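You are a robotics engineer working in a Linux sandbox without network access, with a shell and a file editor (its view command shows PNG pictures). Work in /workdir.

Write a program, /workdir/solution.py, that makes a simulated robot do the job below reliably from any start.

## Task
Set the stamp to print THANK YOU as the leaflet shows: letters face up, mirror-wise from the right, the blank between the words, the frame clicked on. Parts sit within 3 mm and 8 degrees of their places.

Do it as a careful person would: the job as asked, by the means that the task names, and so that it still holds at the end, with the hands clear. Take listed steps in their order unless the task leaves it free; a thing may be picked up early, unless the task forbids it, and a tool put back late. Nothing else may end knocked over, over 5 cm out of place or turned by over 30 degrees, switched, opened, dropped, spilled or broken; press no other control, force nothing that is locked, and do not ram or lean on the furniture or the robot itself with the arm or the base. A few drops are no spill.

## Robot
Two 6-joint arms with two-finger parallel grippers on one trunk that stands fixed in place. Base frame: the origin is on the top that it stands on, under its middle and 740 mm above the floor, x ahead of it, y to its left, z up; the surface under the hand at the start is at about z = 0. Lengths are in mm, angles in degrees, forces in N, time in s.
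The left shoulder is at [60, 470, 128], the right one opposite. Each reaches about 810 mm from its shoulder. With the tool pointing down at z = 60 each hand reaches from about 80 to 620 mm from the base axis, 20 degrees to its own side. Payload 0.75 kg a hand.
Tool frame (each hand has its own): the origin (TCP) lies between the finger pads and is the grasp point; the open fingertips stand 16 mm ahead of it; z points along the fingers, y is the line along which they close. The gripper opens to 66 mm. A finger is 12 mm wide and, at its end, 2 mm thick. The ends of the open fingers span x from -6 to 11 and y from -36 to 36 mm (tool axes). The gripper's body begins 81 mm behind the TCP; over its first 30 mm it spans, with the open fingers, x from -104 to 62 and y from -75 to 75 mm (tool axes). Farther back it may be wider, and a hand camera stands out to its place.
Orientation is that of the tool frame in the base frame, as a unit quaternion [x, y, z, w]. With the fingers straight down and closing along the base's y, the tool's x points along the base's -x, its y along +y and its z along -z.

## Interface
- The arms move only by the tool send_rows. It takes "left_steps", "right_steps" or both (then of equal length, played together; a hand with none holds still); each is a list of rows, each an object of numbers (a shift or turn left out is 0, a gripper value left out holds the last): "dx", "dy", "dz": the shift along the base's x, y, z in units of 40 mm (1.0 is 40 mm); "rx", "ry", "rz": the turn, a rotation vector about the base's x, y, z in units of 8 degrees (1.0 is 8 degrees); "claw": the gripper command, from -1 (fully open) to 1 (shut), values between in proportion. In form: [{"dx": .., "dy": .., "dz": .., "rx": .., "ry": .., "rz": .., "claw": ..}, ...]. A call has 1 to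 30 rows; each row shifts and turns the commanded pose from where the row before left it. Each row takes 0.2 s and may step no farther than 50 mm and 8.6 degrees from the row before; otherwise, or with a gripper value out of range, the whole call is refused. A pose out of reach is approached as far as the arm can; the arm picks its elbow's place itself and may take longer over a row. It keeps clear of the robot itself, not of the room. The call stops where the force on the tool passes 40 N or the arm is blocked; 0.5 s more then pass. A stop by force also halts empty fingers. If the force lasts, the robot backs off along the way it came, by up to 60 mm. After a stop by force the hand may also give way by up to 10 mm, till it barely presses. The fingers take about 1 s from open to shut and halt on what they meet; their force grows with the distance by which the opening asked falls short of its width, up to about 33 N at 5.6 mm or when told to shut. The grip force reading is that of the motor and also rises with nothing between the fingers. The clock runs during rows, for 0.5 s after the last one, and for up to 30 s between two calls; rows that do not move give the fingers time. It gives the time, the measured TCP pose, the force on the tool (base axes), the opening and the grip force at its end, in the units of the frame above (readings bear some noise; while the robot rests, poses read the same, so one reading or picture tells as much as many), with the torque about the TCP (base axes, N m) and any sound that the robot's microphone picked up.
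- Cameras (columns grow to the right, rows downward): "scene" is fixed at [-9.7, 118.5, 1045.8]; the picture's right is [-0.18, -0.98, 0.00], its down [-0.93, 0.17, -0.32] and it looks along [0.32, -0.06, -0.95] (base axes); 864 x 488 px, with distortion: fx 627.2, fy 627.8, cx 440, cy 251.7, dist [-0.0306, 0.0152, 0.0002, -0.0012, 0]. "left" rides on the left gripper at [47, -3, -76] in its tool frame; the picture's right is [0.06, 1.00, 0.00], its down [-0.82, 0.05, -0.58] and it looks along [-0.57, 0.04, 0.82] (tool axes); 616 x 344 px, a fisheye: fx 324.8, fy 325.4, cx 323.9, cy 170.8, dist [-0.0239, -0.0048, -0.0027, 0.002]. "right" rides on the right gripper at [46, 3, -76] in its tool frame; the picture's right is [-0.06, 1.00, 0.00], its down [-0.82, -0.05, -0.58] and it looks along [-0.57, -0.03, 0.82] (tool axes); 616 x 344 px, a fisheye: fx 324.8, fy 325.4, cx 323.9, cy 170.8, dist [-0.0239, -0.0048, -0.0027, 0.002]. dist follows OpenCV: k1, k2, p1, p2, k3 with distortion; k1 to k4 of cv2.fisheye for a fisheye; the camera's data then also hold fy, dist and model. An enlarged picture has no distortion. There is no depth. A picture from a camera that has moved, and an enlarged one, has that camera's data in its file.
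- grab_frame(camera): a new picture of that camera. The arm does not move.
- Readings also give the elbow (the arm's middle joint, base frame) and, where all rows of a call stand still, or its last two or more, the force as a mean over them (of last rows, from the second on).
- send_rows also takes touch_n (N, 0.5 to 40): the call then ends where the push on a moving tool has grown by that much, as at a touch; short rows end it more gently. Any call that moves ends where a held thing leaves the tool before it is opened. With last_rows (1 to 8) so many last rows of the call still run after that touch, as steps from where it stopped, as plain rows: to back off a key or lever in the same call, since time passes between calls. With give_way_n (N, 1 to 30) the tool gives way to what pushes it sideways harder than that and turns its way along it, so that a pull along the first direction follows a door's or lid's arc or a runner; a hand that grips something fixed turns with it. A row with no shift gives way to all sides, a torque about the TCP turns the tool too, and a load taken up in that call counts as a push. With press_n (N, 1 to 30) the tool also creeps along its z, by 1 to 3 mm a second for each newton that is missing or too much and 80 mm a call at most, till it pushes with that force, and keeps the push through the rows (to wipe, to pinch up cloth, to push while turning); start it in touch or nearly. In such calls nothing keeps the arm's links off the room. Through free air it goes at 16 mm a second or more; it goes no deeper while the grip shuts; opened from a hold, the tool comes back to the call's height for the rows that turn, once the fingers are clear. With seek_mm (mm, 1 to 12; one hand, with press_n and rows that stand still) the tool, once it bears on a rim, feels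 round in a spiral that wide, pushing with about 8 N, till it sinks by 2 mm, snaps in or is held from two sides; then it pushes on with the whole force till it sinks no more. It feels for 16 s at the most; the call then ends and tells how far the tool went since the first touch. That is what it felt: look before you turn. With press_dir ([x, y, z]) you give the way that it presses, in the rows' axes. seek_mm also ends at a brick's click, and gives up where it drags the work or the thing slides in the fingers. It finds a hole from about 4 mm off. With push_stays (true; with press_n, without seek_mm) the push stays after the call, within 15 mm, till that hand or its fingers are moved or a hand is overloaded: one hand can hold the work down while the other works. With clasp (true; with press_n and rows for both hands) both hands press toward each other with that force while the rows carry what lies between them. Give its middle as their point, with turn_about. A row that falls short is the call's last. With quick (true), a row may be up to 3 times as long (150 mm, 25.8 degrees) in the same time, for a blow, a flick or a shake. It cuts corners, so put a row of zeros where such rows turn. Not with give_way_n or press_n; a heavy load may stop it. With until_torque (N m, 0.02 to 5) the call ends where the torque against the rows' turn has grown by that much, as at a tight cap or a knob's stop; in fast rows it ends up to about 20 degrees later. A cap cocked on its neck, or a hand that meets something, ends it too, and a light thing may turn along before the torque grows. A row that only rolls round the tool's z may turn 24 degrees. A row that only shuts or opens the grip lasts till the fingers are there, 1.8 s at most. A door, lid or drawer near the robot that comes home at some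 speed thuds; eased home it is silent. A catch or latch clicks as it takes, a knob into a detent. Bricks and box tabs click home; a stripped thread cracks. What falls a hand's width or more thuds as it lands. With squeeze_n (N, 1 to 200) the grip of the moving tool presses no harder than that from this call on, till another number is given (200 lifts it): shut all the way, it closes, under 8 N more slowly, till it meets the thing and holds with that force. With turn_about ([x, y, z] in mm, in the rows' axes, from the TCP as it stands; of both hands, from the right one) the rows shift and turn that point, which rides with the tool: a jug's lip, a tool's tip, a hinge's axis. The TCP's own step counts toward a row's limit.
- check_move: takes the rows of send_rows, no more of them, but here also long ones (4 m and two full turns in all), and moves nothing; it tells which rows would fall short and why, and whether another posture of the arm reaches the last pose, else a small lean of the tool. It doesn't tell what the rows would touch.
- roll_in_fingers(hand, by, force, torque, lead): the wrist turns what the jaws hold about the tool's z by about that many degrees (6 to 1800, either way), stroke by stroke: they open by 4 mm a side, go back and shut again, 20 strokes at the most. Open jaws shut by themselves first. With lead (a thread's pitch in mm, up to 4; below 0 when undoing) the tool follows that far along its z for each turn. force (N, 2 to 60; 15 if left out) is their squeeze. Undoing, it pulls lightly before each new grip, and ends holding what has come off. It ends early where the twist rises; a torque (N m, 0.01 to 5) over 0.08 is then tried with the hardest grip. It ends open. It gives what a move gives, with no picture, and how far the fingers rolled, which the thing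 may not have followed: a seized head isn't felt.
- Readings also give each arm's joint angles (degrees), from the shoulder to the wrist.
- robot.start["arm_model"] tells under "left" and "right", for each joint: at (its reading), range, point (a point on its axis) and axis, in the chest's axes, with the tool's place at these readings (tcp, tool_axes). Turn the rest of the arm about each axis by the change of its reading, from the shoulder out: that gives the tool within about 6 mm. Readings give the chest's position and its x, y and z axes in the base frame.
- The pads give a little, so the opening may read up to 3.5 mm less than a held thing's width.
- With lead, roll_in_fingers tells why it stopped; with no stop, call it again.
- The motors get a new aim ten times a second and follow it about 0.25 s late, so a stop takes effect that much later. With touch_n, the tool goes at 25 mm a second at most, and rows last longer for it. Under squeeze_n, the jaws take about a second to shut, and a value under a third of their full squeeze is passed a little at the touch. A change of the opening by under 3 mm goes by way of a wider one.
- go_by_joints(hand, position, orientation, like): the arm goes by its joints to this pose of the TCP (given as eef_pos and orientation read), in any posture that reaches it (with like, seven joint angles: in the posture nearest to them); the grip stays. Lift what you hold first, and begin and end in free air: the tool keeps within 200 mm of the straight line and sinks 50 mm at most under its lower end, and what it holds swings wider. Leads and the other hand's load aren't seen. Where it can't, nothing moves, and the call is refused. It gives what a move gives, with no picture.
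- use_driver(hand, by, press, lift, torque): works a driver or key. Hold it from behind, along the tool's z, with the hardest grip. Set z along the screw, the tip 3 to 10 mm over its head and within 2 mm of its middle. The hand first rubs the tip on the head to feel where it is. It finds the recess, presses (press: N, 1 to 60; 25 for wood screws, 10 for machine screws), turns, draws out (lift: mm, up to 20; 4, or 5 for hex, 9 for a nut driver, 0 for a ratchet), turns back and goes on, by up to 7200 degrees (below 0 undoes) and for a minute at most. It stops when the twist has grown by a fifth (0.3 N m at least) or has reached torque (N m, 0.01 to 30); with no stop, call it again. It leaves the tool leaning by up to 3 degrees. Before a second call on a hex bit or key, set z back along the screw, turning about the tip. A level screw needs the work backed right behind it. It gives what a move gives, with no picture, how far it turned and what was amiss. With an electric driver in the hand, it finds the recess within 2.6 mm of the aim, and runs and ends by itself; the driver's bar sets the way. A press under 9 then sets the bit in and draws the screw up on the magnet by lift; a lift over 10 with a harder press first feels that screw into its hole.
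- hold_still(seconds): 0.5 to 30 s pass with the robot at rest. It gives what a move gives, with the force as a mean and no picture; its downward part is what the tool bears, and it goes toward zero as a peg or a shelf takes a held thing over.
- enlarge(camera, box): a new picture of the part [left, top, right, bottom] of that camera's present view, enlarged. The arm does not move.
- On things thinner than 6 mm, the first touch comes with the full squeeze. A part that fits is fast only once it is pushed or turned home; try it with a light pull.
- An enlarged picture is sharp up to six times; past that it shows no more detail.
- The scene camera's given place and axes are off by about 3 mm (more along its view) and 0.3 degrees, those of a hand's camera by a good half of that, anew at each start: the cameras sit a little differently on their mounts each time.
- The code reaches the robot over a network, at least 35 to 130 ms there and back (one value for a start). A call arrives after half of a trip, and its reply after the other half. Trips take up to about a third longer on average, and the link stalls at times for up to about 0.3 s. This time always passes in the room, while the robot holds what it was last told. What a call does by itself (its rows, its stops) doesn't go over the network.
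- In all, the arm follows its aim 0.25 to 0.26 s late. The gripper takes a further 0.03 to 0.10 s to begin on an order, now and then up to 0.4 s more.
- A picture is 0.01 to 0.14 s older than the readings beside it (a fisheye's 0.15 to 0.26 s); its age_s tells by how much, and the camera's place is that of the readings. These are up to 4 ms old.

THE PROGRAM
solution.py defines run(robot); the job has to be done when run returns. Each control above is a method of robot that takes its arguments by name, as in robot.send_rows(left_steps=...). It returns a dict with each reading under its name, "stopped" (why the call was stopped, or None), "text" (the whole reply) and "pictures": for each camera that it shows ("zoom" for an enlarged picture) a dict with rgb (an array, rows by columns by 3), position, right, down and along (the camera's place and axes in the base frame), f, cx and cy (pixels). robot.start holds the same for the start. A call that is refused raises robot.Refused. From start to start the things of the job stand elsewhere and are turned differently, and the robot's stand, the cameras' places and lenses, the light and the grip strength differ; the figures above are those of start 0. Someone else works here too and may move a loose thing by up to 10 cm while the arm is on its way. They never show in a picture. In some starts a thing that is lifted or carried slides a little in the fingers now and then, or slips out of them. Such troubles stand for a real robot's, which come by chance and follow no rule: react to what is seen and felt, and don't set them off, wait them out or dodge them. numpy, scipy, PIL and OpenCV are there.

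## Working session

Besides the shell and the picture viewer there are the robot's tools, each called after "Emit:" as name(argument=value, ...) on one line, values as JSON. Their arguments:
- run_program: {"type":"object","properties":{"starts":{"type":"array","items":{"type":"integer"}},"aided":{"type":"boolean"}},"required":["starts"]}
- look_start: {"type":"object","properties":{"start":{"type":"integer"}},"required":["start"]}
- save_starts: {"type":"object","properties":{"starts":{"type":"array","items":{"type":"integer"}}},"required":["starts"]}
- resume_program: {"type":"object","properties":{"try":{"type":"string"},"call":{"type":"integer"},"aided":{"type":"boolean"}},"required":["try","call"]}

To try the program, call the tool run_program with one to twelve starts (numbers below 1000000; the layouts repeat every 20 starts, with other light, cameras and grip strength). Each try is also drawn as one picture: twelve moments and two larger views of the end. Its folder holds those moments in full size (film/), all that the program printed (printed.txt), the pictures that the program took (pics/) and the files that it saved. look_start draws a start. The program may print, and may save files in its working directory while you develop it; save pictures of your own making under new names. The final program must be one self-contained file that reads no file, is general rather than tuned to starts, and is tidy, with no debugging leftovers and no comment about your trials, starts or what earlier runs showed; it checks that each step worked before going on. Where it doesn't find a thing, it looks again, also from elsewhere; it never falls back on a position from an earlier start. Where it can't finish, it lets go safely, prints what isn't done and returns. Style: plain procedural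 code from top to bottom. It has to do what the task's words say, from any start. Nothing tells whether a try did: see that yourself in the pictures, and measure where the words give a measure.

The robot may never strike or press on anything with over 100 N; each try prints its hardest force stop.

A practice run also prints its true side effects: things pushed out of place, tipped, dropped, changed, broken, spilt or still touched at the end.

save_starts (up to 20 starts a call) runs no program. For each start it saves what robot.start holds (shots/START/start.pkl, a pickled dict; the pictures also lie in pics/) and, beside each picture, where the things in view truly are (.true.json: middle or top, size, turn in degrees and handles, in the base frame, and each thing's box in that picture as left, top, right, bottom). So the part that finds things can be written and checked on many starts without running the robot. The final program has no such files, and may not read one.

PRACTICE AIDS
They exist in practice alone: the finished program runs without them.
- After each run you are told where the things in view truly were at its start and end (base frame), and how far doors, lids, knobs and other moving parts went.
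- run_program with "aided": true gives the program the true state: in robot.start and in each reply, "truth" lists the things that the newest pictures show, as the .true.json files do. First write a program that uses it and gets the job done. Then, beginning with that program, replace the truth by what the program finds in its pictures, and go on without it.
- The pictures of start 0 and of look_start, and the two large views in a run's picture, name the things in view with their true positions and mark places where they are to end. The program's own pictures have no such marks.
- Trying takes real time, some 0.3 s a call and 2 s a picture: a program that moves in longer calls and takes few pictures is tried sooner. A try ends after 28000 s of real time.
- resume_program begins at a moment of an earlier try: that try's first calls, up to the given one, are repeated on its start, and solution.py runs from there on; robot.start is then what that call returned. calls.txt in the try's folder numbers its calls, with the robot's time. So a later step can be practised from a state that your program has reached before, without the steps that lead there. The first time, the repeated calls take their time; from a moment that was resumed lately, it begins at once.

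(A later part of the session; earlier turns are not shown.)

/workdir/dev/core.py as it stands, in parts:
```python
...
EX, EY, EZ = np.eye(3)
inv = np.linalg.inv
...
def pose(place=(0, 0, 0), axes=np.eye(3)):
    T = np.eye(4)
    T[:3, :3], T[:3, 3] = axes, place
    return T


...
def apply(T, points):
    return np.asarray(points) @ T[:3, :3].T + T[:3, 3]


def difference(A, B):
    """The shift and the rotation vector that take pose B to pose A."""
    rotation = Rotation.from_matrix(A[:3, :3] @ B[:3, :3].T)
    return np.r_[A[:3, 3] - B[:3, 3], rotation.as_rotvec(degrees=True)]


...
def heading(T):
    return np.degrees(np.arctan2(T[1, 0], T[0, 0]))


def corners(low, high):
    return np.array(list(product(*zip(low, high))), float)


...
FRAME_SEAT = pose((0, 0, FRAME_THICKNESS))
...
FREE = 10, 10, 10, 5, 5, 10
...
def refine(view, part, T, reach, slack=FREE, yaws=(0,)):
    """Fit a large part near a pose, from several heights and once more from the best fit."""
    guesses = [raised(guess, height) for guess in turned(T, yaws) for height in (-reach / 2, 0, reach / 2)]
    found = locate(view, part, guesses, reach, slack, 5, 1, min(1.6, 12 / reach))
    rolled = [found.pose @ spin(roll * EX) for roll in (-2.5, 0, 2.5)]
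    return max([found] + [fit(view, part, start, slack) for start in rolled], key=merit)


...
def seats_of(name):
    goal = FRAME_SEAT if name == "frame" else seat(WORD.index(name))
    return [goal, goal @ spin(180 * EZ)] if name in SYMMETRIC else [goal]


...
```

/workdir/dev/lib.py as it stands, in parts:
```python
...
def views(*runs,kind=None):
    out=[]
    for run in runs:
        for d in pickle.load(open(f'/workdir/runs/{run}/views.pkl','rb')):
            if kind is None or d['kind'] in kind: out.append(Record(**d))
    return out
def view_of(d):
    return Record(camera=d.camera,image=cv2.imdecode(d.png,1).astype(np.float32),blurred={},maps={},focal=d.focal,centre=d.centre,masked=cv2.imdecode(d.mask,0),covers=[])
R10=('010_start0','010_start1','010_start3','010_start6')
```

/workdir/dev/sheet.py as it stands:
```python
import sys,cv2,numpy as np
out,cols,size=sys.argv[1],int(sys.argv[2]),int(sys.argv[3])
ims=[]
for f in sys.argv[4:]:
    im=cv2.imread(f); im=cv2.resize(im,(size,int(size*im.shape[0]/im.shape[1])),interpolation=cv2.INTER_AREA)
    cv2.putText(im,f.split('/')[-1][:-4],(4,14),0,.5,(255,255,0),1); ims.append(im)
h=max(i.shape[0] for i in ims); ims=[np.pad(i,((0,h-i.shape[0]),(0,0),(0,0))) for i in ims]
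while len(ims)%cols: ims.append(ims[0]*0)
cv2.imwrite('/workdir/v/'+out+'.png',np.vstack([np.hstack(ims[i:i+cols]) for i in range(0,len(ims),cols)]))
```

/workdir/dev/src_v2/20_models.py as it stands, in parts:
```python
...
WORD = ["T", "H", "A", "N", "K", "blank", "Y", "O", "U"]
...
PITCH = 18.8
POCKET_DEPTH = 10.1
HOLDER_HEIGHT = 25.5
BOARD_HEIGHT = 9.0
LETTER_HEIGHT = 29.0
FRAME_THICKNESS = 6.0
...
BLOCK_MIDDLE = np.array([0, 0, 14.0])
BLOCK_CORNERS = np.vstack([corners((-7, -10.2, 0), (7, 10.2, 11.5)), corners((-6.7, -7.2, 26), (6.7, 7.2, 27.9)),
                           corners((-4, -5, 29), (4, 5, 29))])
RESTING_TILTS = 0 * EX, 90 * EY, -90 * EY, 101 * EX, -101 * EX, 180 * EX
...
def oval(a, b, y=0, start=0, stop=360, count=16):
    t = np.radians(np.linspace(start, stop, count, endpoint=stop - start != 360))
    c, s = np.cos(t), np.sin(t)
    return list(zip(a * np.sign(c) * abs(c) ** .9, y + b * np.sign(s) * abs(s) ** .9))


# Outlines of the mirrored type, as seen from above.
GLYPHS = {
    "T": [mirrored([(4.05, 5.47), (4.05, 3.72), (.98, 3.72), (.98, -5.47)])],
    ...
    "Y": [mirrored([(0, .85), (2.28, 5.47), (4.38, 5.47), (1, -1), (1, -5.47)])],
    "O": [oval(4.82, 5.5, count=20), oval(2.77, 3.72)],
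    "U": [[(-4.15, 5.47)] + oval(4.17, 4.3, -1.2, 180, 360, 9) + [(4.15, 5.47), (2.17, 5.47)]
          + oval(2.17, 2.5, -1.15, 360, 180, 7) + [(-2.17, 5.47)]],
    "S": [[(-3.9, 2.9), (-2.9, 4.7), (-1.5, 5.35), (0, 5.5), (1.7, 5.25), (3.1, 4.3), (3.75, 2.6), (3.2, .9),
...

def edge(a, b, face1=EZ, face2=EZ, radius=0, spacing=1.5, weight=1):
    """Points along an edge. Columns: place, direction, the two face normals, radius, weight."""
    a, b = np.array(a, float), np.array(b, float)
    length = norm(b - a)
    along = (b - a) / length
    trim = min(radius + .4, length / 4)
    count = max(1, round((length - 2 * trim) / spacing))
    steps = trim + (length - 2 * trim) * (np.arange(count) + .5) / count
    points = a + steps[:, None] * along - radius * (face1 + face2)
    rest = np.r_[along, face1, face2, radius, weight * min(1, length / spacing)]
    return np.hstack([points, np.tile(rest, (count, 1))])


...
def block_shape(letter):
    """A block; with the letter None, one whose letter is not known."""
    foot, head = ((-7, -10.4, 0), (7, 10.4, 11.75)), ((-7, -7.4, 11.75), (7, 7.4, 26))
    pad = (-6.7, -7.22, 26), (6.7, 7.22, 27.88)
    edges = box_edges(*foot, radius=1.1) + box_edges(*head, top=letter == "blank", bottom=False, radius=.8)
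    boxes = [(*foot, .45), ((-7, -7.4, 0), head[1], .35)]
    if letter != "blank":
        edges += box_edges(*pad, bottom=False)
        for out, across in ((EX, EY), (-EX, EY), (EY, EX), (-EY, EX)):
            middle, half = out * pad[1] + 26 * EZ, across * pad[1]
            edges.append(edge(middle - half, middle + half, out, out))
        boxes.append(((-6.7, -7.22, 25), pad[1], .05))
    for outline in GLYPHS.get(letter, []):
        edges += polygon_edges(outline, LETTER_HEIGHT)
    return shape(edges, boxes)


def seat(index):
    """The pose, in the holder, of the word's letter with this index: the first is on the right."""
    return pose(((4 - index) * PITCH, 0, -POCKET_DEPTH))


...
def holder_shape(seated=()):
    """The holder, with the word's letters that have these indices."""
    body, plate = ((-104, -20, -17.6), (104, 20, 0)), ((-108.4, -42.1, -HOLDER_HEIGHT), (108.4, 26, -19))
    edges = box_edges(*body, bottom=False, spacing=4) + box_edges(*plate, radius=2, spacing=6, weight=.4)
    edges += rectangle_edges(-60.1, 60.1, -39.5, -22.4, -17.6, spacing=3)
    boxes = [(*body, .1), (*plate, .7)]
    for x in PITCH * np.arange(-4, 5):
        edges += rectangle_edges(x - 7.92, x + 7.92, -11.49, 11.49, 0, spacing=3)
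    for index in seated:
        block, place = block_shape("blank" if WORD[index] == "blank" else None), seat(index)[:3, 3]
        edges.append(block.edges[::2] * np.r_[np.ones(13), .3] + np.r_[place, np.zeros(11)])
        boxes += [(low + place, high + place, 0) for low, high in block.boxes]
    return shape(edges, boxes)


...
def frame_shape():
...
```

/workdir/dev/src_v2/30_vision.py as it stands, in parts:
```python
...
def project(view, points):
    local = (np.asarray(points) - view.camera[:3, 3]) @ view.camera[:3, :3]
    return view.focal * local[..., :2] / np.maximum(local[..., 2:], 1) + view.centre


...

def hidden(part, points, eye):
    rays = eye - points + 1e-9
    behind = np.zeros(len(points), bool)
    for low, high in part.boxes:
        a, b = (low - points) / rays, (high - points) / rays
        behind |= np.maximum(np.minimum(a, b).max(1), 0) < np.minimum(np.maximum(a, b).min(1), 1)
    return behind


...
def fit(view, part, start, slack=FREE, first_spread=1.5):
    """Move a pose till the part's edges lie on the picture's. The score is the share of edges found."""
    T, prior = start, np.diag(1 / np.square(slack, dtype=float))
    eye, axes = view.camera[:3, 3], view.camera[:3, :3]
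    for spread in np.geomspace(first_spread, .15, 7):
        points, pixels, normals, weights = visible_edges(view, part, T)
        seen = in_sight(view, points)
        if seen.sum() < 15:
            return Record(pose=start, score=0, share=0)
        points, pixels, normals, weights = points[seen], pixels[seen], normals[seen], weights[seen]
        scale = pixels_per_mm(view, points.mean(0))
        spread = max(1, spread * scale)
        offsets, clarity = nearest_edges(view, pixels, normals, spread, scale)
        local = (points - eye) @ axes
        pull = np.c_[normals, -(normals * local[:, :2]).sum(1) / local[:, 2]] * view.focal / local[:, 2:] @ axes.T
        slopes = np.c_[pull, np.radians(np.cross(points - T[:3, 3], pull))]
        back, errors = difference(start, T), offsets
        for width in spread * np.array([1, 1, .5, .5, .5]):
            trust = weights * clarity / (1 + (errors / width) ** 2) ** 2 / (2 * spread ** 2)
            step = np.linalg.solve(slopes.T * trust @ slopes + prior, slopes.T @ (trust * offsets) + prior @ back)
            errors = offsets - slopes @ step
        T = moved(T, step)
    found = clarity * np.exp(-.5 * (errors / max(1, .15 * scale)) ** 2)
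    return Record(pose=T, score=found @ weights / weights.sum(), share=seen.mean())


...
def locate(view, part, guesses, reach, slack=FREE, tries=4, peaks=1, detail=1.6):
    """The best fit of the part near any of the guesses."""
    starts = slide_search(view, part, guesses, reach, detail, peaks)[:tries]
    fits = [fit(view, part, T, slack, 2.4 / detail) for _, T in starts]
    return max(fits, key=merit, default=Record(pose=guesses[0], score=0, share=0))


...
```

```bash
cd /workdir
cd dev && python - <<'EOF'
from lib import *
V=[d for d in views(*R10,kind=['compare_with_seat','confirm_seat']) if d.name=='frame']
for d in V: print(d.run,d.n,d.kind,np.round(difference(inv(d.holder)@d.pose,FRAME_SEAT)[:3],1))
EOF
```

```text
010_start0 443 compare_with_seat [ 1.8 -0.1 47.5]
010_start0 445 compare_with_seat [ 0.9 -0.6 20.9]
010_start0 447 compare_with_seat [-0.5  0.8  5.4]
010_start0 450 confirm_seat [-0.5 -0.3  0.1]
010_start1 202 compare_with_seat [ 4.   4.8 50.9]
010_start1 204 compare_with_seat [ 0.2  1.5 20.6]
010_start1 206 compare_with_seat [1.  2.8 4.2]
010_start1 209 compare_with_seat [ 7.5  1.7 23.8]
010_start1 211 compare_with_seat [-3.7  4.5 24.8]
010_start1 214 compare_with_seat [ 0.5  2.6 22.3]
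010_start1 217 compare_with_seat [ 5.8  2.9 24.4]
010_start1 219 compare_with_seat [ 4.8  2.5 27.5]
010_start1 232 compare_with_seat [-48.3   2.4  38.2]
010_start1 234 compare_with_seat [ 2.2  0.3 25.1]
010_start1 266 compare_with_seat [ 2.1  1.3 43.9]
010_start1 268 compare_with_seat [-0.8 -0.  23.2]
010_start1 270 compare_with_seat [-0.7 -1.5 18.1]
010_start1 272 compare_with_seat [2.1 1.6 1.9]
010_start1 275 compare_with_seat [-3.7 -1.3 23.5]
010_start1 277 compare_with_seat [-0.8 -1.2 18.9]
010_start1 279 compare_with_seat [-3.4  0.7 -1.5]
010_start1 282 compare_with_seat [ 1.7 -0.  26.6]
010_start1 284 compare_with_seat [ 1.3  0.2 23.5]
010_start1 286 compare_with_seat [ 3.5 -0.5  0.4]
010_start1 289 compare_with_seat [-2.2  1.9 19.5]
010_start1 358 compare_with_seat [ 7.   6.4 49.6]
010_start1 360 compare_with_seat [-0.4  1.7 25.4]
010_start1 362 compare_with_seat [-0.9 -4.  23.2]
010_start1 365 compare_with_seat [-1.8  1.6 22.2]
010_start1 367 compare_with_seat [-0.7 -0.4  6.6]
010_start1 370 compare_with_seat [-1.3  1.2 24.8]
010_start1 372 compare_with_seat [-1.   2.2 25. ]
010_start1 374 compare_with_seat [ 2.2  3.2 19.8]
010_start1 377 compare_with_seat [-2.2  0.9 25.2]
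010_start1 379 compare_with_seat [-1.2 -8.  20. ]
010_start1 399 compare_with_seat [-0.8  1.6 46.1]
010_start1 401 compare_with_seat [ 0.9  6.4 22.7]
010_start1 403 compare_with_seat [ 2.8  0.2 18.7]
010_start1 406 compare_with_seat [ 0.2  5.2 24.6]
010_start1 408 compare_with_seat [ 2.6 -0.3 21.7]
```

```bash
cd /workdir && python dev/sheet.py a 3 520 runs/010_start0/o{443,445,447}_cmp.jpg runs/010_start1/o{202,204,214}_cmp.jpg && echo ok
```

```text
ok
```

View /workdir/v/a.png

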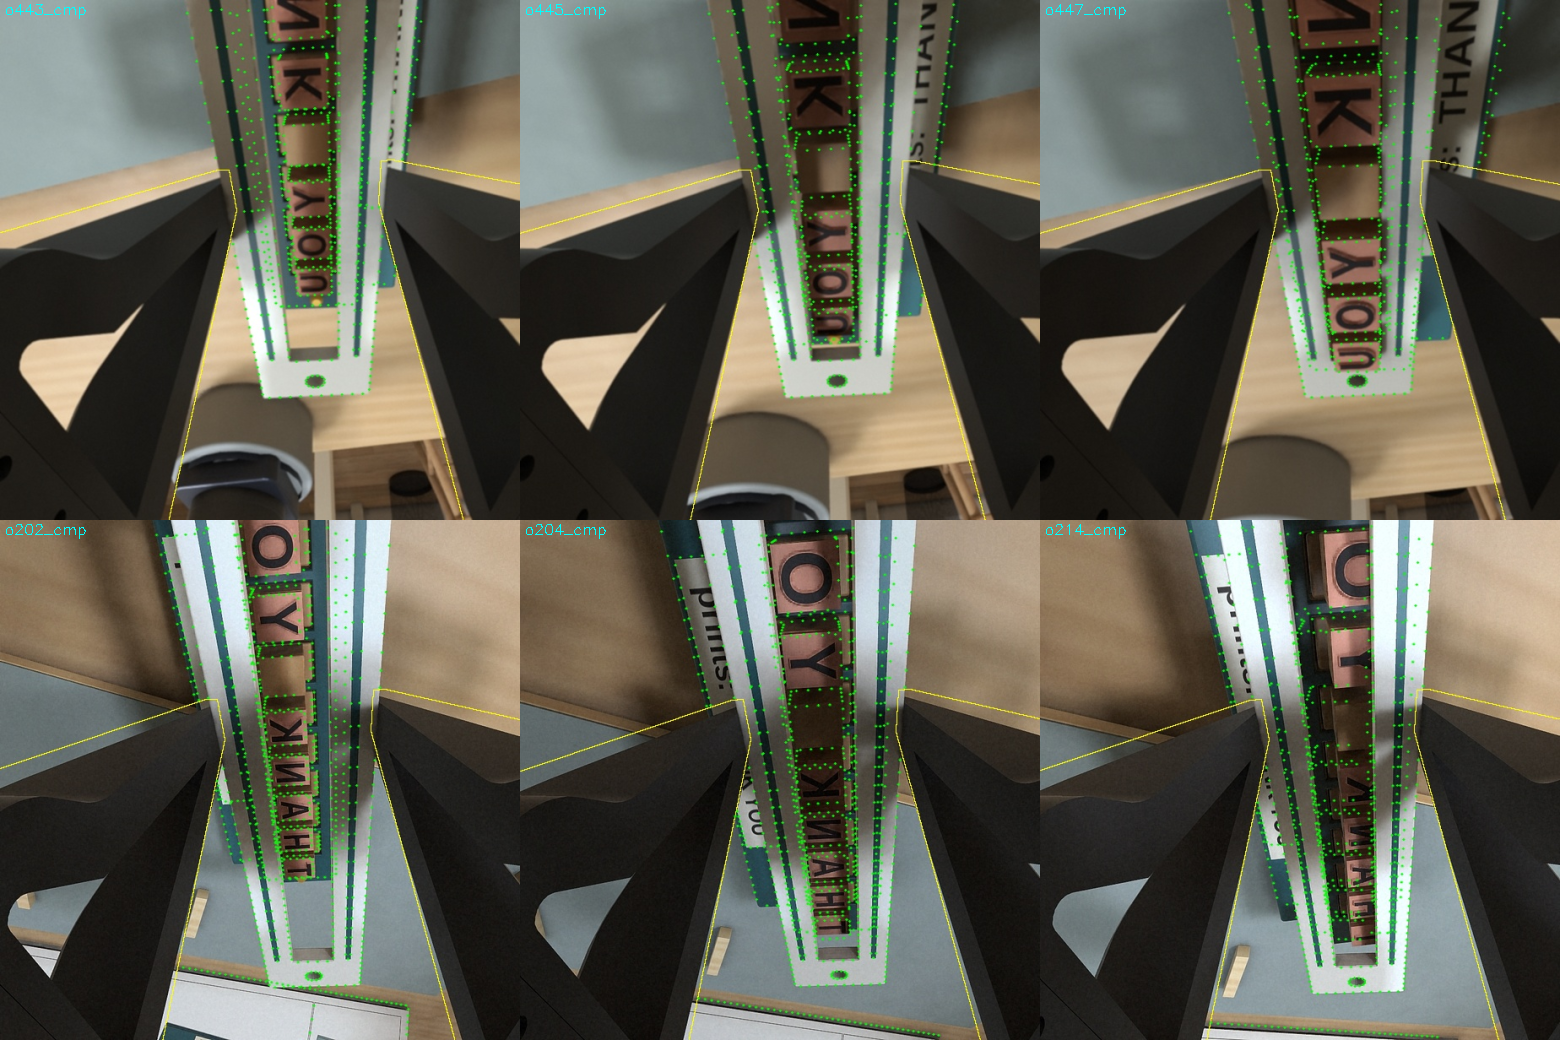

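```bash
cd /workdir && python - <<'EOF'
import re
p='dev/src/20_models.py'; s=open(p).read()
s=s.replace('POCKET_DEPTH = 10.1','POCKET_DEPTH = 12.0').replace('HOLDER_HEIGHT = 25.5','HOLDER_HEIGHT = 26.0').replace('LETTER_HEIGHT = 29.0','LETTER_HEIGHT = 29.3')
s=s.replace('''BLOCK_CORNERS = np.vstack([corners((-7, -10.2, 0), (7, 10.2, 11.5)), corners((-6.7, -7.2, 26), (6.7, 7.2, 27.9)),
                           corners((-4, -5, 29), (4, 5, 29))])''','''BLOCK_CORNERS = np.vstack([corners((-7.2, -10.4, 0), (7.2, 10.4, 11.6)), corners((-6.9, -7.4, 26), (6.9, 7.4, 28.1)),
                           corners((-4, -5, 29), (4, 5, LETTER_HEIGHT))])''')
s=s.replace('''    foot, head = ((-7, -10.4, 0), (7, 10.4, 11.75)), ((-7, -7.4, 11.75), (7, 7.4, 26))
    pad = (-6.7, -7.22, 26), (6.7, 7.22, 27.88)''','''    foot, head = ((-7.2, -10.6, 0), (7.2, 10.6, 11.9)), ((-7.2, -7.55, 11.9), (7.2, 7.55, 26.3))
    pad = (-6.88, -7.36, 26.3), (6.88, 7.36, 28.15)''')
s=s.replace("((-7, -7.4, 0), head[1], .35)","((-7.2, -7.55, 0), head[1], .35)").replace("out * pad[1] + 26 * EZ","out * pad[1] + pad[0][2] * EZ").replace("((-6.7, -7.22, 25), pad[1], .05)","((*pad[0][:2], 25), pad[1], .05)")
# scale glyphs
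a=s.index('GLYPHS = {'); b=s.index('def edge(')
g=s[a:b]
def sc(m):
    x,y=float(m.group(1))*1.027,float(m.group(2))*1.02
    f=lambda v:('%.2f'%v).rstrip('0').rstrip('.').replace('0.','.',1) if abs(v)<1 and v else ('%.2f'%v).rstrip('0').rstrip('.')
    return f'({f(x) or 0}, {f(y) or 0})'
g=re.sub(r'(?<!oval)\((-?[\d.]+), (-?[\d.]+)\)',sc,g)
g=g.replace('oval(4.82, 5.5, count=20), oval(2.77, 3.72)','oval(4.95, 5.61, count=20), oval(2.84, 3.79)').replace('oval(4.17, 4.3, -1.2,','oval(4.28, 4.39, -1.22,').replace('oval(2.17, 2.5, -1.15,','oval(2.23, 2.55, -1.17,')
s=s[:a]+g+s[b:]
s=s.replace('''    for index in seated:
        block, place = block_shape("blank" if WORD[index] == "blank" else None), seat(index)[:3, 3]
        edges.append(block.edges[::2] * np.r_[np.ones(13), .3] + np.r_[place, np.zeros(11)])
''','''    for index in seated:
        block, place = block_shape(WORD[index]), seat(index)[:3, 3]
        tops = block.edges[block.edges[:, 2] > (25 if WORD[index] == "blank" else 28)]
        edges.append(tops * np.r_[np.ones(13), .4] + np.r_[place, np.zeros(11)])
''')
open(p,'w').write(s); print(g)
p='dev/src/30_vision.py'; s=open(p).read()
s=s.replace("return Record(pose=start, score=0, share=0)","return Record(pose=start, score=0, share=0, evidence=0)")
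s=s.replace("return Record(pose=T, score=found @ weights / weights.sum(), share=seen.mean())","return Record(pose=T, score=found @ weights / weights.sum(), share=seen.mean(), evidence=(found - .4) @ weights)")
s=s.replace("default=Record(pose=guesses[0], score=0, share=0)","default=Record(pose=guesses[0], score=0, share=0, evidence=0)")
s=s.replace('''def hidden(part''','''def masking(view, solids):
    """The view with these convex solids, each given by its corners, left out."""
    masked = view.masked.copy()
    for points in solids:
        outline = cv2.convexHull(project(view, points).astype(np.int32))
        cv2.fillConvexPoly(masked, outline, 1)
        cv2.polylines(masked, [outline], True, 1, 3)
    return Record(**{**vars(view), "masked": masked, "maps": {}, "covers": []})


def solids_of(part, T):
    return [apply(T, corners(*box)) for box in part.boxes]


def hidden(part''')
open(p,'w').write(s)
EOF
python dev/build.py none; cd dev; cat > g5.py <<'EOF'
from lib import *
import sys
np.set_printoptions(precision=1,suppress=True,linewidth=200)
V=[d for d in views(sys.argv[1],kind=['compare_with_seat']) if d.name=='frame']
for d in V[:int(sys.argv[2])]:
    v=view_of(d); t=time.time(); fr=fit(v,frame_shape(),d.pose)
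    m=masking(v,solids_of(frame_shape(),fr.pose)); part=holder_shape(d.seated)
    f=refine(m,part,d.holder0,9,(10,10,10,1,1,5),(-3,0,3))
    ev=[fit(m,part,f.pose@pose(PITCH*k*EX),(2,2,2,1,1,1),.8).evidence for k in range(-2,3)]
    e=min((difference(inv(f.pose)@fr.pose,g) for g in seats_of('frame')),key=norm)
    print(d.n,'sc %.2f %.2f'%(fr.score,f.score),'holder',f.pose[:3,3],round(heading(f.pose),1),(f.pose[:3,2]*57.3)[:2],'err',e,'ev',np.array(ev),'%.1fs'%(time.time()-t))
EOF
python g5.py 010_start0 10 & python g5.py 010_start1 30 > /tmp/b.txt; wait; cat /tmp/b.txt
```

```text
GLYPHS = {
    "T": [mirrored([(4.16, 5.58), (4.16, 3.79), (1.01, 3.79), (1.01, -5.58)])],
    "H": [mirrored([(2.16, 1.2), (2.16, 5.58), (4.19, 5.58), (4.19, -5.58), (2.16, -5.58), (2.16, -.77)])],
    "A": [mirrored([(1.23, 5.58), (4.79, -5.58), (2.77, -5.58), (1.9, -2.73)]),
          [(0, 3.93), (1.39, -.95), (-1.39, -.95)]],
    "N": [[(4.18, 5.58), (1.8, 5.58), (-2.41, -2.96), (-2.41, 5.58), (-4.18, 5.58), (-4.18, -5.58),
           (-1.8, -5.58), (2.41, 2.96), (2.41, -5.58), (4.18, -5.58)]],
    "K": [[(4.57, 5.58), (2.52, 5.58), (2.52, .56), (-1.9, 5.58), (-4.26, 5.58), (-.05, .87),
           (-4.57, -5.58), (-2.21, -5.58), (1.34, -.43), (2.52, -1.48), (2.52, -5.58), (4.57, -5.58)]],
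    "Y": [mirrored([(0, .87), (2.34, 5.58), (4.5, 5.58), (1.03, -1.02), (1.03, -5.58)])],
    "O": [oval(4.95, 5.61, count=20), oval(2.84, 3.79)],
    "U": [[(-4.26, 5.58)] + oval(4.28, 4.39, -1.22, 180, 360, 9) + [(4.26, 5.58), (2.23, 5.58)]
          + oval(2.23, 2.55, -1.17, 360, 180, 7) + [(-2.23, 5.58)]],
    "S": [[(-4.01, 2.96), (-2.98, 4.79), (-1.54, 5.46), (0, 5.61), (1.75, 5.36), (3.18, 4.39), (3.85, 2.65), (3.29, .92),
           (1.85, -.2), (-1.34, -1.17), (-2.26, -2.14), (-1.85, -3.37), (0, -3.83), (1.64, -3.42), (2.36, -2.24),
           (4.26, -2.55), (3.29, -4.49), (1.85, -5.36), (0, -5.61), (-2.05, -5.3), (-3.59, -4.18), (-4.28, -2.35),
           (-3.7, -.51), (-2.05, .61), (1.03, 1.48), (1.85, 2.55), (1.44, 3.57), (0, 3.98), (-1.44, 3.62), (-2.11, 2.65)]],
    "L": [[(3.62, 5.58), (1.54, 5.58), (1.54, -3.75), (-3.62, -3.75), (-3.62, -5.58), (3.62, -5.58)]],
    "E": [[(4.06, 5.58), (-3.7, 5.58), (-3.7, 3.77), (1.95, 3.77), (1.95, .97), (-3.29, .97), (-3.29, -.84),
           (1.95, -.84), (1.95, -3.75), (-4.06, -3.75), (-4.06, -5.58), (4.06, -5.58)]],
}



443 sc 0.77 0.83 holder [ 243.7 -104.6   32. ] -8.4 [0.5 1. ] err [ 1.5 -0.6 48.5  2.5 -1.9 -0.4] ev [26.6 34.3 96.8 45.2 26. ] 0.7s
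445 sc 0.76 0.83 holder [ 243.8 -104.4   31.9] -8.4 [0.8 1.1] err [ 0.3 -0.8 22.6  0.7 -1.4 -0. ] ev [29.7 35.6 82.  40.6 21.7] 0.6s
447 sc 0.81 0.89 holder [ 244.1 -104.    32.3] -8.4 [0.2 1.2] err [ 0.2  0.6  5.6 -0.1 -0.8  0.1] ev [-9.1  5.2 55.8 19.9 11. ] 0.6s
202 sc 0.87 0.82 holder [182.4  47.8  33. ] 22.0 [-3.9  0.1] err [ 4.3  3.8 48.9  0.8 -0.1  0.1] ev [ 65.4  74.7 128.8  69.5  51.2] 0.7s
204 sc 0.86 0.83 holder [182.1  47.9  32.6] 22.0 [-3.9  0.2] err [ 0.1  1.3 21.1  1.  -0.1  0.3] ev [ 48.3  55.8 102.9  61.9  45.5] 0.8s
206 sc 0.83 0.89 holder [182.2  47.8  32.7] 22.2 [-4.1  0.4] err [ 0.9  0.7  4.5  0.6 -0.1  0.2] ev [42.6 47.9 92.7 40.3 22.1] 0.6s
209 sc 0.86 0.85 holder [182.2  48.1  32.7] 22.2 [-4.2  0.4] err [ 3.5 -3.  20.4  0.7  0.3 -0.2] ev [ 52.1  63.4 116.   68.9  58.5] 0.6s
211 sc 0.86 0.85 holder [182.2  48.1  32.7] 22.2 [-4.2  0.4] err [-2.8 -3.8 18.7  0.2  1.1  0.1] ev [ 53.7  64.2 113.   75.2  56. ] 0.7s
214 sc 0.84 0.55 holder [189.1  51.9  22.1] 22.0 [-2.1 -4.7] err [-5.7 -5.4 28.3  0.4 -0.3  0.4] ev [24.9 30.9 37.  32.  31.1] 0.7s
217 sc 0.85 0.48 holder [191.2  47.8  28. ] 22.2 [-2.1 -4.9] err [-5.1 -3.3 23.1  2.3  0.1 -0.2] ev [10.7 17.5 22.2 15.8 14. ] 0.7s
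219 sc 0.85 0.56 holder [184.9  48.8  30. ] 22.0 [  0.6 -12. ] err [-4.1 -5.2 20.6 -5.6  0.6  0.4] ev [30.4 36.9 38.3 32.4 27.9] 0.6s
232 sc 0.83 0.53 holder [185.2  49.8  24.7] 21.8 [  0.4 -10. ] err [-9.6 -7.4 44.9 -1.1 -0.1  0.6] ev [27.2 32.3 32.8 22.3 15.6] 0.6s
234 sc 0.83 0.34 holder [223.   55.9  26.8] 19.1 [  0.3 -12. ] err [ 4.   1.1 30.6  0.7 -0.1  2.7] ev [ -3.   -5.9 -10.1 -20.8 -25.9] 0.7s
266 sc 0.88 0.92 holder [178.7  44.6  33.7] 22.2 [-4.   0.3] err [ 2.6  0.9 44.6  0.6  0.3 -0.4] ev [ 73.2  84.  138.   79.5  61.9] 0.7s
268 sc 0.87 0.90 holder [178.7  44.6  33.5] 22.3 [-3.9  0.6] err [-0.6 -0.2 24.   0.1 -0.2 -0. ] ev [ 57.4  66.2 114.6  61.   45. ] 0.6s
270 sc 0.83 0.90 holder [178.7  44.9  33.6] 22.3 [-3.9  0.4] err [-0.5 -1.8 18.4 -0.3 -0.4 -0. ] ev [44.6 50.4 97.7 45.1 31.2] 0.6s
272 sc 0.87 0.93 holder [178.6  44.8  33.6] 22.2 [-3.9  0.4] err [-0.7 -0.1  2.4  0.4 -0.9  0.1] ev [ 9.5 19.3 70.2 27.  20.8] 0.6s
275 sc 0.85 0.91 holder [178.3  43.5  33.4] 22.6 [-3.5 -0.2] err [-3.7 -1.4 23.3 -0.3 -0.4 -0.3] ev [ 46.1  54.3 101.1  50.9  36.5] 0.7s
277 sc 0.83 0.93 holder [178.4  43.4  33.3] 22.6 [-3.5 -0.3] err [-0.8 -1.2 18.7 -0.4 -1.4 -0. ] ev [ 46.2  56.9 103.6  47.4  35.6] 0.6s
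279 sc 0.87 0.91 holder [178.2  43.6  33.4] 22.5 [-3.5 -0.3] err [-0.7  0.2  1.6  0.9 -0.5  0.2] ev [ 7.5 20.7 65.3 26.6 17.9] 0.6s
282 sc 0.86 0.87 holder [178.1  42.6  33.3] 22.6 [-3.5 -0.3] err [ 2.9  0.8 28.4 -0.  -0.1 -0.2] ev [ 64.   73.9 124.9  68.6  54.4] 0.6s
284 sc 0.86 0.91 holder [178.3  42.6  33.3] 22.6 [-3.5 -0.3] err [ 1.7  0.6 24.2  0.1  0.4 -0.1] ev [ 58.   65.4 113.8  56.5  45.7] 0.7s
286 sc 0.90 0.92 holder [178.2  42.9  33.5] 22.5 [-3.6 -0.3] err [-0.3 -0.1  1.9  0.3  0.4  0.1] ev [10.6 20.8 70.6 28.8 18.7] 0.8s
289 sc 0.86 0.87 holder [178.1  40.5  33.2] 22.6 [-3.5 -0.3] err [-1.7  1.4 26.3  0.1 -0.3  0.3] ev [ 45.9  52.2 108.8  49.6  39.2] 0.9s
358 sc 0.88 0.88 holder [177.7  40.3  34. ] 22.6 [-3.5 -0.2] err [ 7.3  8.3 48.8 -3.2  1.6 -0.4] ev [48.8 57.  95.  51.9 44. ] 0.8s
360 sc 0.85 0.92 holder [178.   40.4  34.2] 22.6 [-3.5 -0.3] err [-0.7  0.7 22.7 -5.4  2.  -0.4] ev [ 57.4  65.9 119.8  60.   46. ] 0.8s
362 sc 0.85 0.92 holder [177.8  40.6  34.3] 22.6 [-3.6 -0.3] err [-0.8 -2.  22.1 -7.8  2.8  0.2] ev [ 52.3  59.5 109.9  54.7  42.7] 0.8s
365 sc 0.86 0.88 holder [178.   39.9  34.1] 22.6 [-4.2  1.4] err [-1.8  3.3 21.4 -2.7  1.6 -0.2] ev [ 54.5  58.1 104.6  52.8  39.1] 0.8s
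367 sc 0.87 0.94 holder [177.8  40.7  34.2] 22.4 [-3.7 -0. ] err [-0.1  0.9  6.5 -6.   1.2  0.1] ev [23.1 28.1 76.  34.8 24. ] 0.8s
370 sc 0.87 0.90 holder [177.7  40.4  34.2] 22.3 [-3.7 -0.2] err [-0.7  3.3 24.6 -4.1  2.   0. ] ev [ 57.5  62.9 113.6  58.2  43.8] 0.7s
372 sc 0.86 0.92 holder [177.8  40.3  34.1] 22.3 [-3.6 -0.1] err [-1.1 -0.6 23.1 -5.8  2.6  0.1] ev [ 61.1  69.2 119.8  60.3  44.2] 0.7s
374 sc 0.88 0.83 holder [177.3  41.8  34.4] 22.5 [-4.4  2. ] err [ 1.6 -3.2 17.1 -1.3  0.   0.8] ev [47.3 56.9 93.5 48.  34.9] 0.7s
377 sc 0.86 0.93 holder [177.9  40.6  34.1] 22.3 [-3.5  0. ] err [-2.3 -4.9 23.1  1.4  1.2  0. ] ev [ 58.8  66.9 106.9  61.4  46.5] 0.6s
```

```bash
cd /workdir/dev; cat > g6.py <<'EOF'
from lib import *
import sys
np.set_printoptions(precision=1,suppress=True,linewidth=200)
for run in sys.argv[1:]:
  V=[d for d in views(run,kind=['compare_with_seat','confirm_seat']) if d.name!='frame']
  for d in V:
    z=(inv(d.holder)@d.pose)[2,3]
    if not(z>15 or d.kind=='confirm_seat') or len(d.seated)>3: continue
    v=view_of(d); t=time.time(); fr=fit(v,block_shape(d.name),d.pose)
    m=masking(v,solids_of(block_shape(d.name),fr.pose)); part=holder_shape(d.seated)
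    f=refine(m,part,d.holder,9,FREE,(-3,0,3))
    ev=[fit(m,part,f.pose@pose(PITCH*k*EX),(2,2,2,1,1,1),.8).evidence for k in range(-3,4)]
    print(run[-6:],d.n,d.kind[:4],d.name,'sc %.2f %.2f'%(fr.score,f.score),'holder',f.pose[:3,3],round(heading(f.pose),1),(f.pose[:3,2]*57.3)[:2],'blk',(inv(f.pose)@fr.pose)[:3,3],'ev',np.array(ev).round().astype(int))
EOF
python g6.py 010_start0 010_start3 & python g6.py 010_start1 010_start6 > /tmp/b.txt; wait; cat /tmp/b.txt
```

```text
start0 30 comp T sc 0.80 0.79 holder [ 239.8 -102.6   30.6] -6.7 [-0.1  1. ] blk [75.5  0.4 23. ] ev [ 49  57  64 104  62  49  33]
start0 37 conf T sc 0.79 0.76 holder [ 239.7 -102.2   30.5] -6.8 [0.1 1.4] blk [ 75.1  -0.4 -11.7] ev [38 52 67 85 64 55 50]
start0 56 comp H sc 0.80 0.78 holder [ 240.1 -101.1   32.2] -6.9 [-0.1  0.5] blk [56.9 -0.4 21.4] ev [ 31  48  57 107  62  57  42]
start0 63 conf H sc 0.75 0.78 holder [ 239.9 -100.9   32.3] -6.9 [-0.   0.8] blk [ 55.9   0.3 -12.4] ev [39 53 70 93 76 81 72]
start0 70 comp A sc 0.77 0.83 holder [ 242.  -103.3   31.7] -7.6 [0.9 0.8] blk [36.1  2.1 20.8] ev [ 8 22 36 45 34 26 19]
start0 102 comp A sc 0.78 0.83 holder [ 242.6 -103.5   32.7] -7.3 [0.8 0.8] blk [38.9  0.2 23.7] ev [ 7 19 35 46 30 22 17]
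start0 134 comp A sc 0.83 0.84 holder [ 243.5 -103.9   33. ] -7.8 [0.5 0.2] blk [39.3 -0.8 25.4] ev [ 4 12 32 44 31 23 11]
start0 141 conf A sc 0.71 0.74 holder [ 243.5 -103.7   32.6] -7.9 [0.7 0.2] blk [ 36.8  -0.4 -11.5] ev [ 8 24 37 68 35 19  9]
start0 160 comp N sc 0.82 0.74 holder [ 242.8 -101.7   32.3] -7.8 [0.1 0.4] blk [21.8 -4.  20. ] ev [ 3 46 61 93 62 51 37]
start0 167 conf N sc 0.69 0.75 holder [ 242.9 -101.4   32.9] -7.7 [-0.1  0.1] blk [ 20.2  -0.6 -11.5] ev [ 55  79  94 103  90  73  58]
start3 30 comp T sc 0.87 0.78 holder [244.2  33.8  36.4] 170.5 [ 0.4 -1.4] blk [80.9  1.1 15.5] ev [ 3 12 24 37 38 33 25]
start3 37 conf T sc 0.85 0.63 holder [241.   34.4  39.7] 171.1 [-2.7 -0.7] blk [ 75.7   0.3 -10.6] ev [ 7 12 18 25 26 12  0]
start3 144 comp H sc 0.82 0.83 holder [241.4  34.   32.5] 169.5 [ 0.  -0.2] blk [54.7 -3.8 27.6] ev [ 44  65  79 110  81  68  56]
start3 146 comp H sc 0.82 0.79 holder [238.4  34.   34.5] 169.5 [-5.7 -0. ] blk [51.3 -0.6 16.2] ev [52 65 74 91 79 66 52]
start3 148 comp H sc 0.80 0.78 holder [238.5  33.7  34.3] 169.4 [-5.7 -0.1] blk [51.9  0.5 16.2] ev [52 66 73 92 76 64 49]
start3 151 comp H sc 0.82 0.80 holder [238.2  33.2  34.3] 169.4 [-5.6 -0.1] blk [55.5  2.4 16.2] ev [ 62  71  82 105  82  70  54]
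start3 153 comp H sc 0.79 0.80 holder [238.2  32.7  34.2] 169.4 [-5.6 -0. ] blk [55.   2.8 16.2] ev [ 61  68  81 108  81  70  54]
start3 156 comp H sc 0.83 0.80 holder [238.4  32.7  34.2] 169.4 [-5.6 -0.1] blk [57.2  2.5 16.1] ev [ 62  71  81 104  78  67  52]
start1 33 comp T sc 0.94 0.93 holder [177.4  44.5  30.1] 21.4 [-3.  -0.6] blk [76.9 -2.3 15.9] ev [ 92 107 112 126  98  76  51]
start1 40 conf T sc 0.95 0.86 holder [177.7  44.4  30.5] 21.5 [-3.6 -1. ] blk [ 75.2   0.1 -12.8] ev [35 53 68 86 71 69 68]
start1 49 comp H sc 0.83 0.87 holder [178.8  46.1  32.7] 21.1 [-3.2  0.3] blk [56.7  0.5 23.3] ev [ 7 19 42 59 41 37 27]
start1 58 conf H sc 0.82 0.84 holder [179.1  46.   31.3] 21.4 [-4.   0.3] blk [ 55.4   0.3 -11.4] ev [ 8 14 36 68 32 18  4]
start1 66 comp A sc 0.89 0.90 holder [181.4  46.7  29.6] 21.8 [-3.8  0.1] blk [35.4 -2.7 18.6] ev [18 36 49 69 47 31 26]
start1 80 conf A sc 0.84 0.80 holder [182.7  48.1  29.2] 22.3 [-4.2 -0.2] blk [ 38.4   0.4 -12.1] ev [18 32 48 84 44 21 13]
start1 88 comp N sc 0.87 0.83 holder [182.2  49.6  31.9] 21.7 [-4.   0.2] blk [19.1 -0.  22.5] ev [30 35 58 89 61 35  4]
start1 97 conf N sc 0.80 0.76 holder [182.4  49.6  31.3] 21.9 [-4.1  0.3] blk [ 17.9  -0.2 -11.2] ev [20 43 61 98 58 49 44]
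start6 33 comp T sc 0.82 0.87 holder [292.4 -26.   32.7] -89.8 [ 0.7 -0.1] blk [78.2 -1.1 26.6] ev [ 4 12 29 46 38 39 28]
start6 42 conf T sc 0.79 0.78 holder [292.7 -25.9  33.5] -89.9 [ 0.6 -0.4] blk [ 74.4  -0.4 -11.7] ev [  4  12  22  40  15   5 -11]
start6 50 comp H sc 0.89 0.91 holder [288.7 -31.9  35. ] -90.2 [-0.  0.] blk [48.5  3.8 15.3] ev [ 7 25 43 53 43 33 26]
start6 76 conf H sc 0.80 0.87 holder [292.7 -43.8  35.6] -89.2 [-0.2  0.1] blk [ 56.9   0.3 -12.3] ev [ 5 24 35 70 38 29 16]
start6 84 comp A sc 0.88 0.90 holder [296.2 -38.8  33.4] -88.7 [ 0.  -0.4] blk [44.2 -4.8 22.9] ev [20 34 49 78 49 34 26]
start6 93 conf A sc 0.81 0.81 holder [297.2 -38.6  33.4] -88.6 [ 0.4 -0.4] blk [ 36.7   0.2 -12. ] ev [13 28 44 85 44 29 28]
start6 101 comp N sc 0.89 0.92 holder [293.3 -41.4  32.3] -88.9 [ 0.5 -0.1] blk [21.1  4.2 28.2] ev [20 26 44 71 45 32 14]
start6 120 conf N sc 0.79 0.89 holder [295.4 -44.3  32.5] -88.9 [ 0.4 -0.2] blk [ 19.    0.4 -12.3] ev [ 23  55  78 121  73  52  34]
```

```bash
cd /workdir && python dev/sheet.py a 3 500 runs/010_start3/o{030,037}_c*.jpg runs/010_start6/o033_cmp.jpg runs/010_start0/o070_cmp.jpg runs/010_start3/o0{20,21,22,23}_calib.jpg 2>&1 | tail -1; ls runs/010_start3/*calib*; python dev/sheet.py a 3 500 runs/010_start3/o{030,037}_c*.jpg runs/010_start6/o033_cmp.jpg runs/010_start0/o070_cmp.jpg runs/010_start3/*calib.jpg && echo ok
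```

```text
AttributeError: 'NoneType' object has no attribute 'shape'
runs/010_start3/o017_calib.jpg
runs/010_start3/o020_calib.jpg
ok
```

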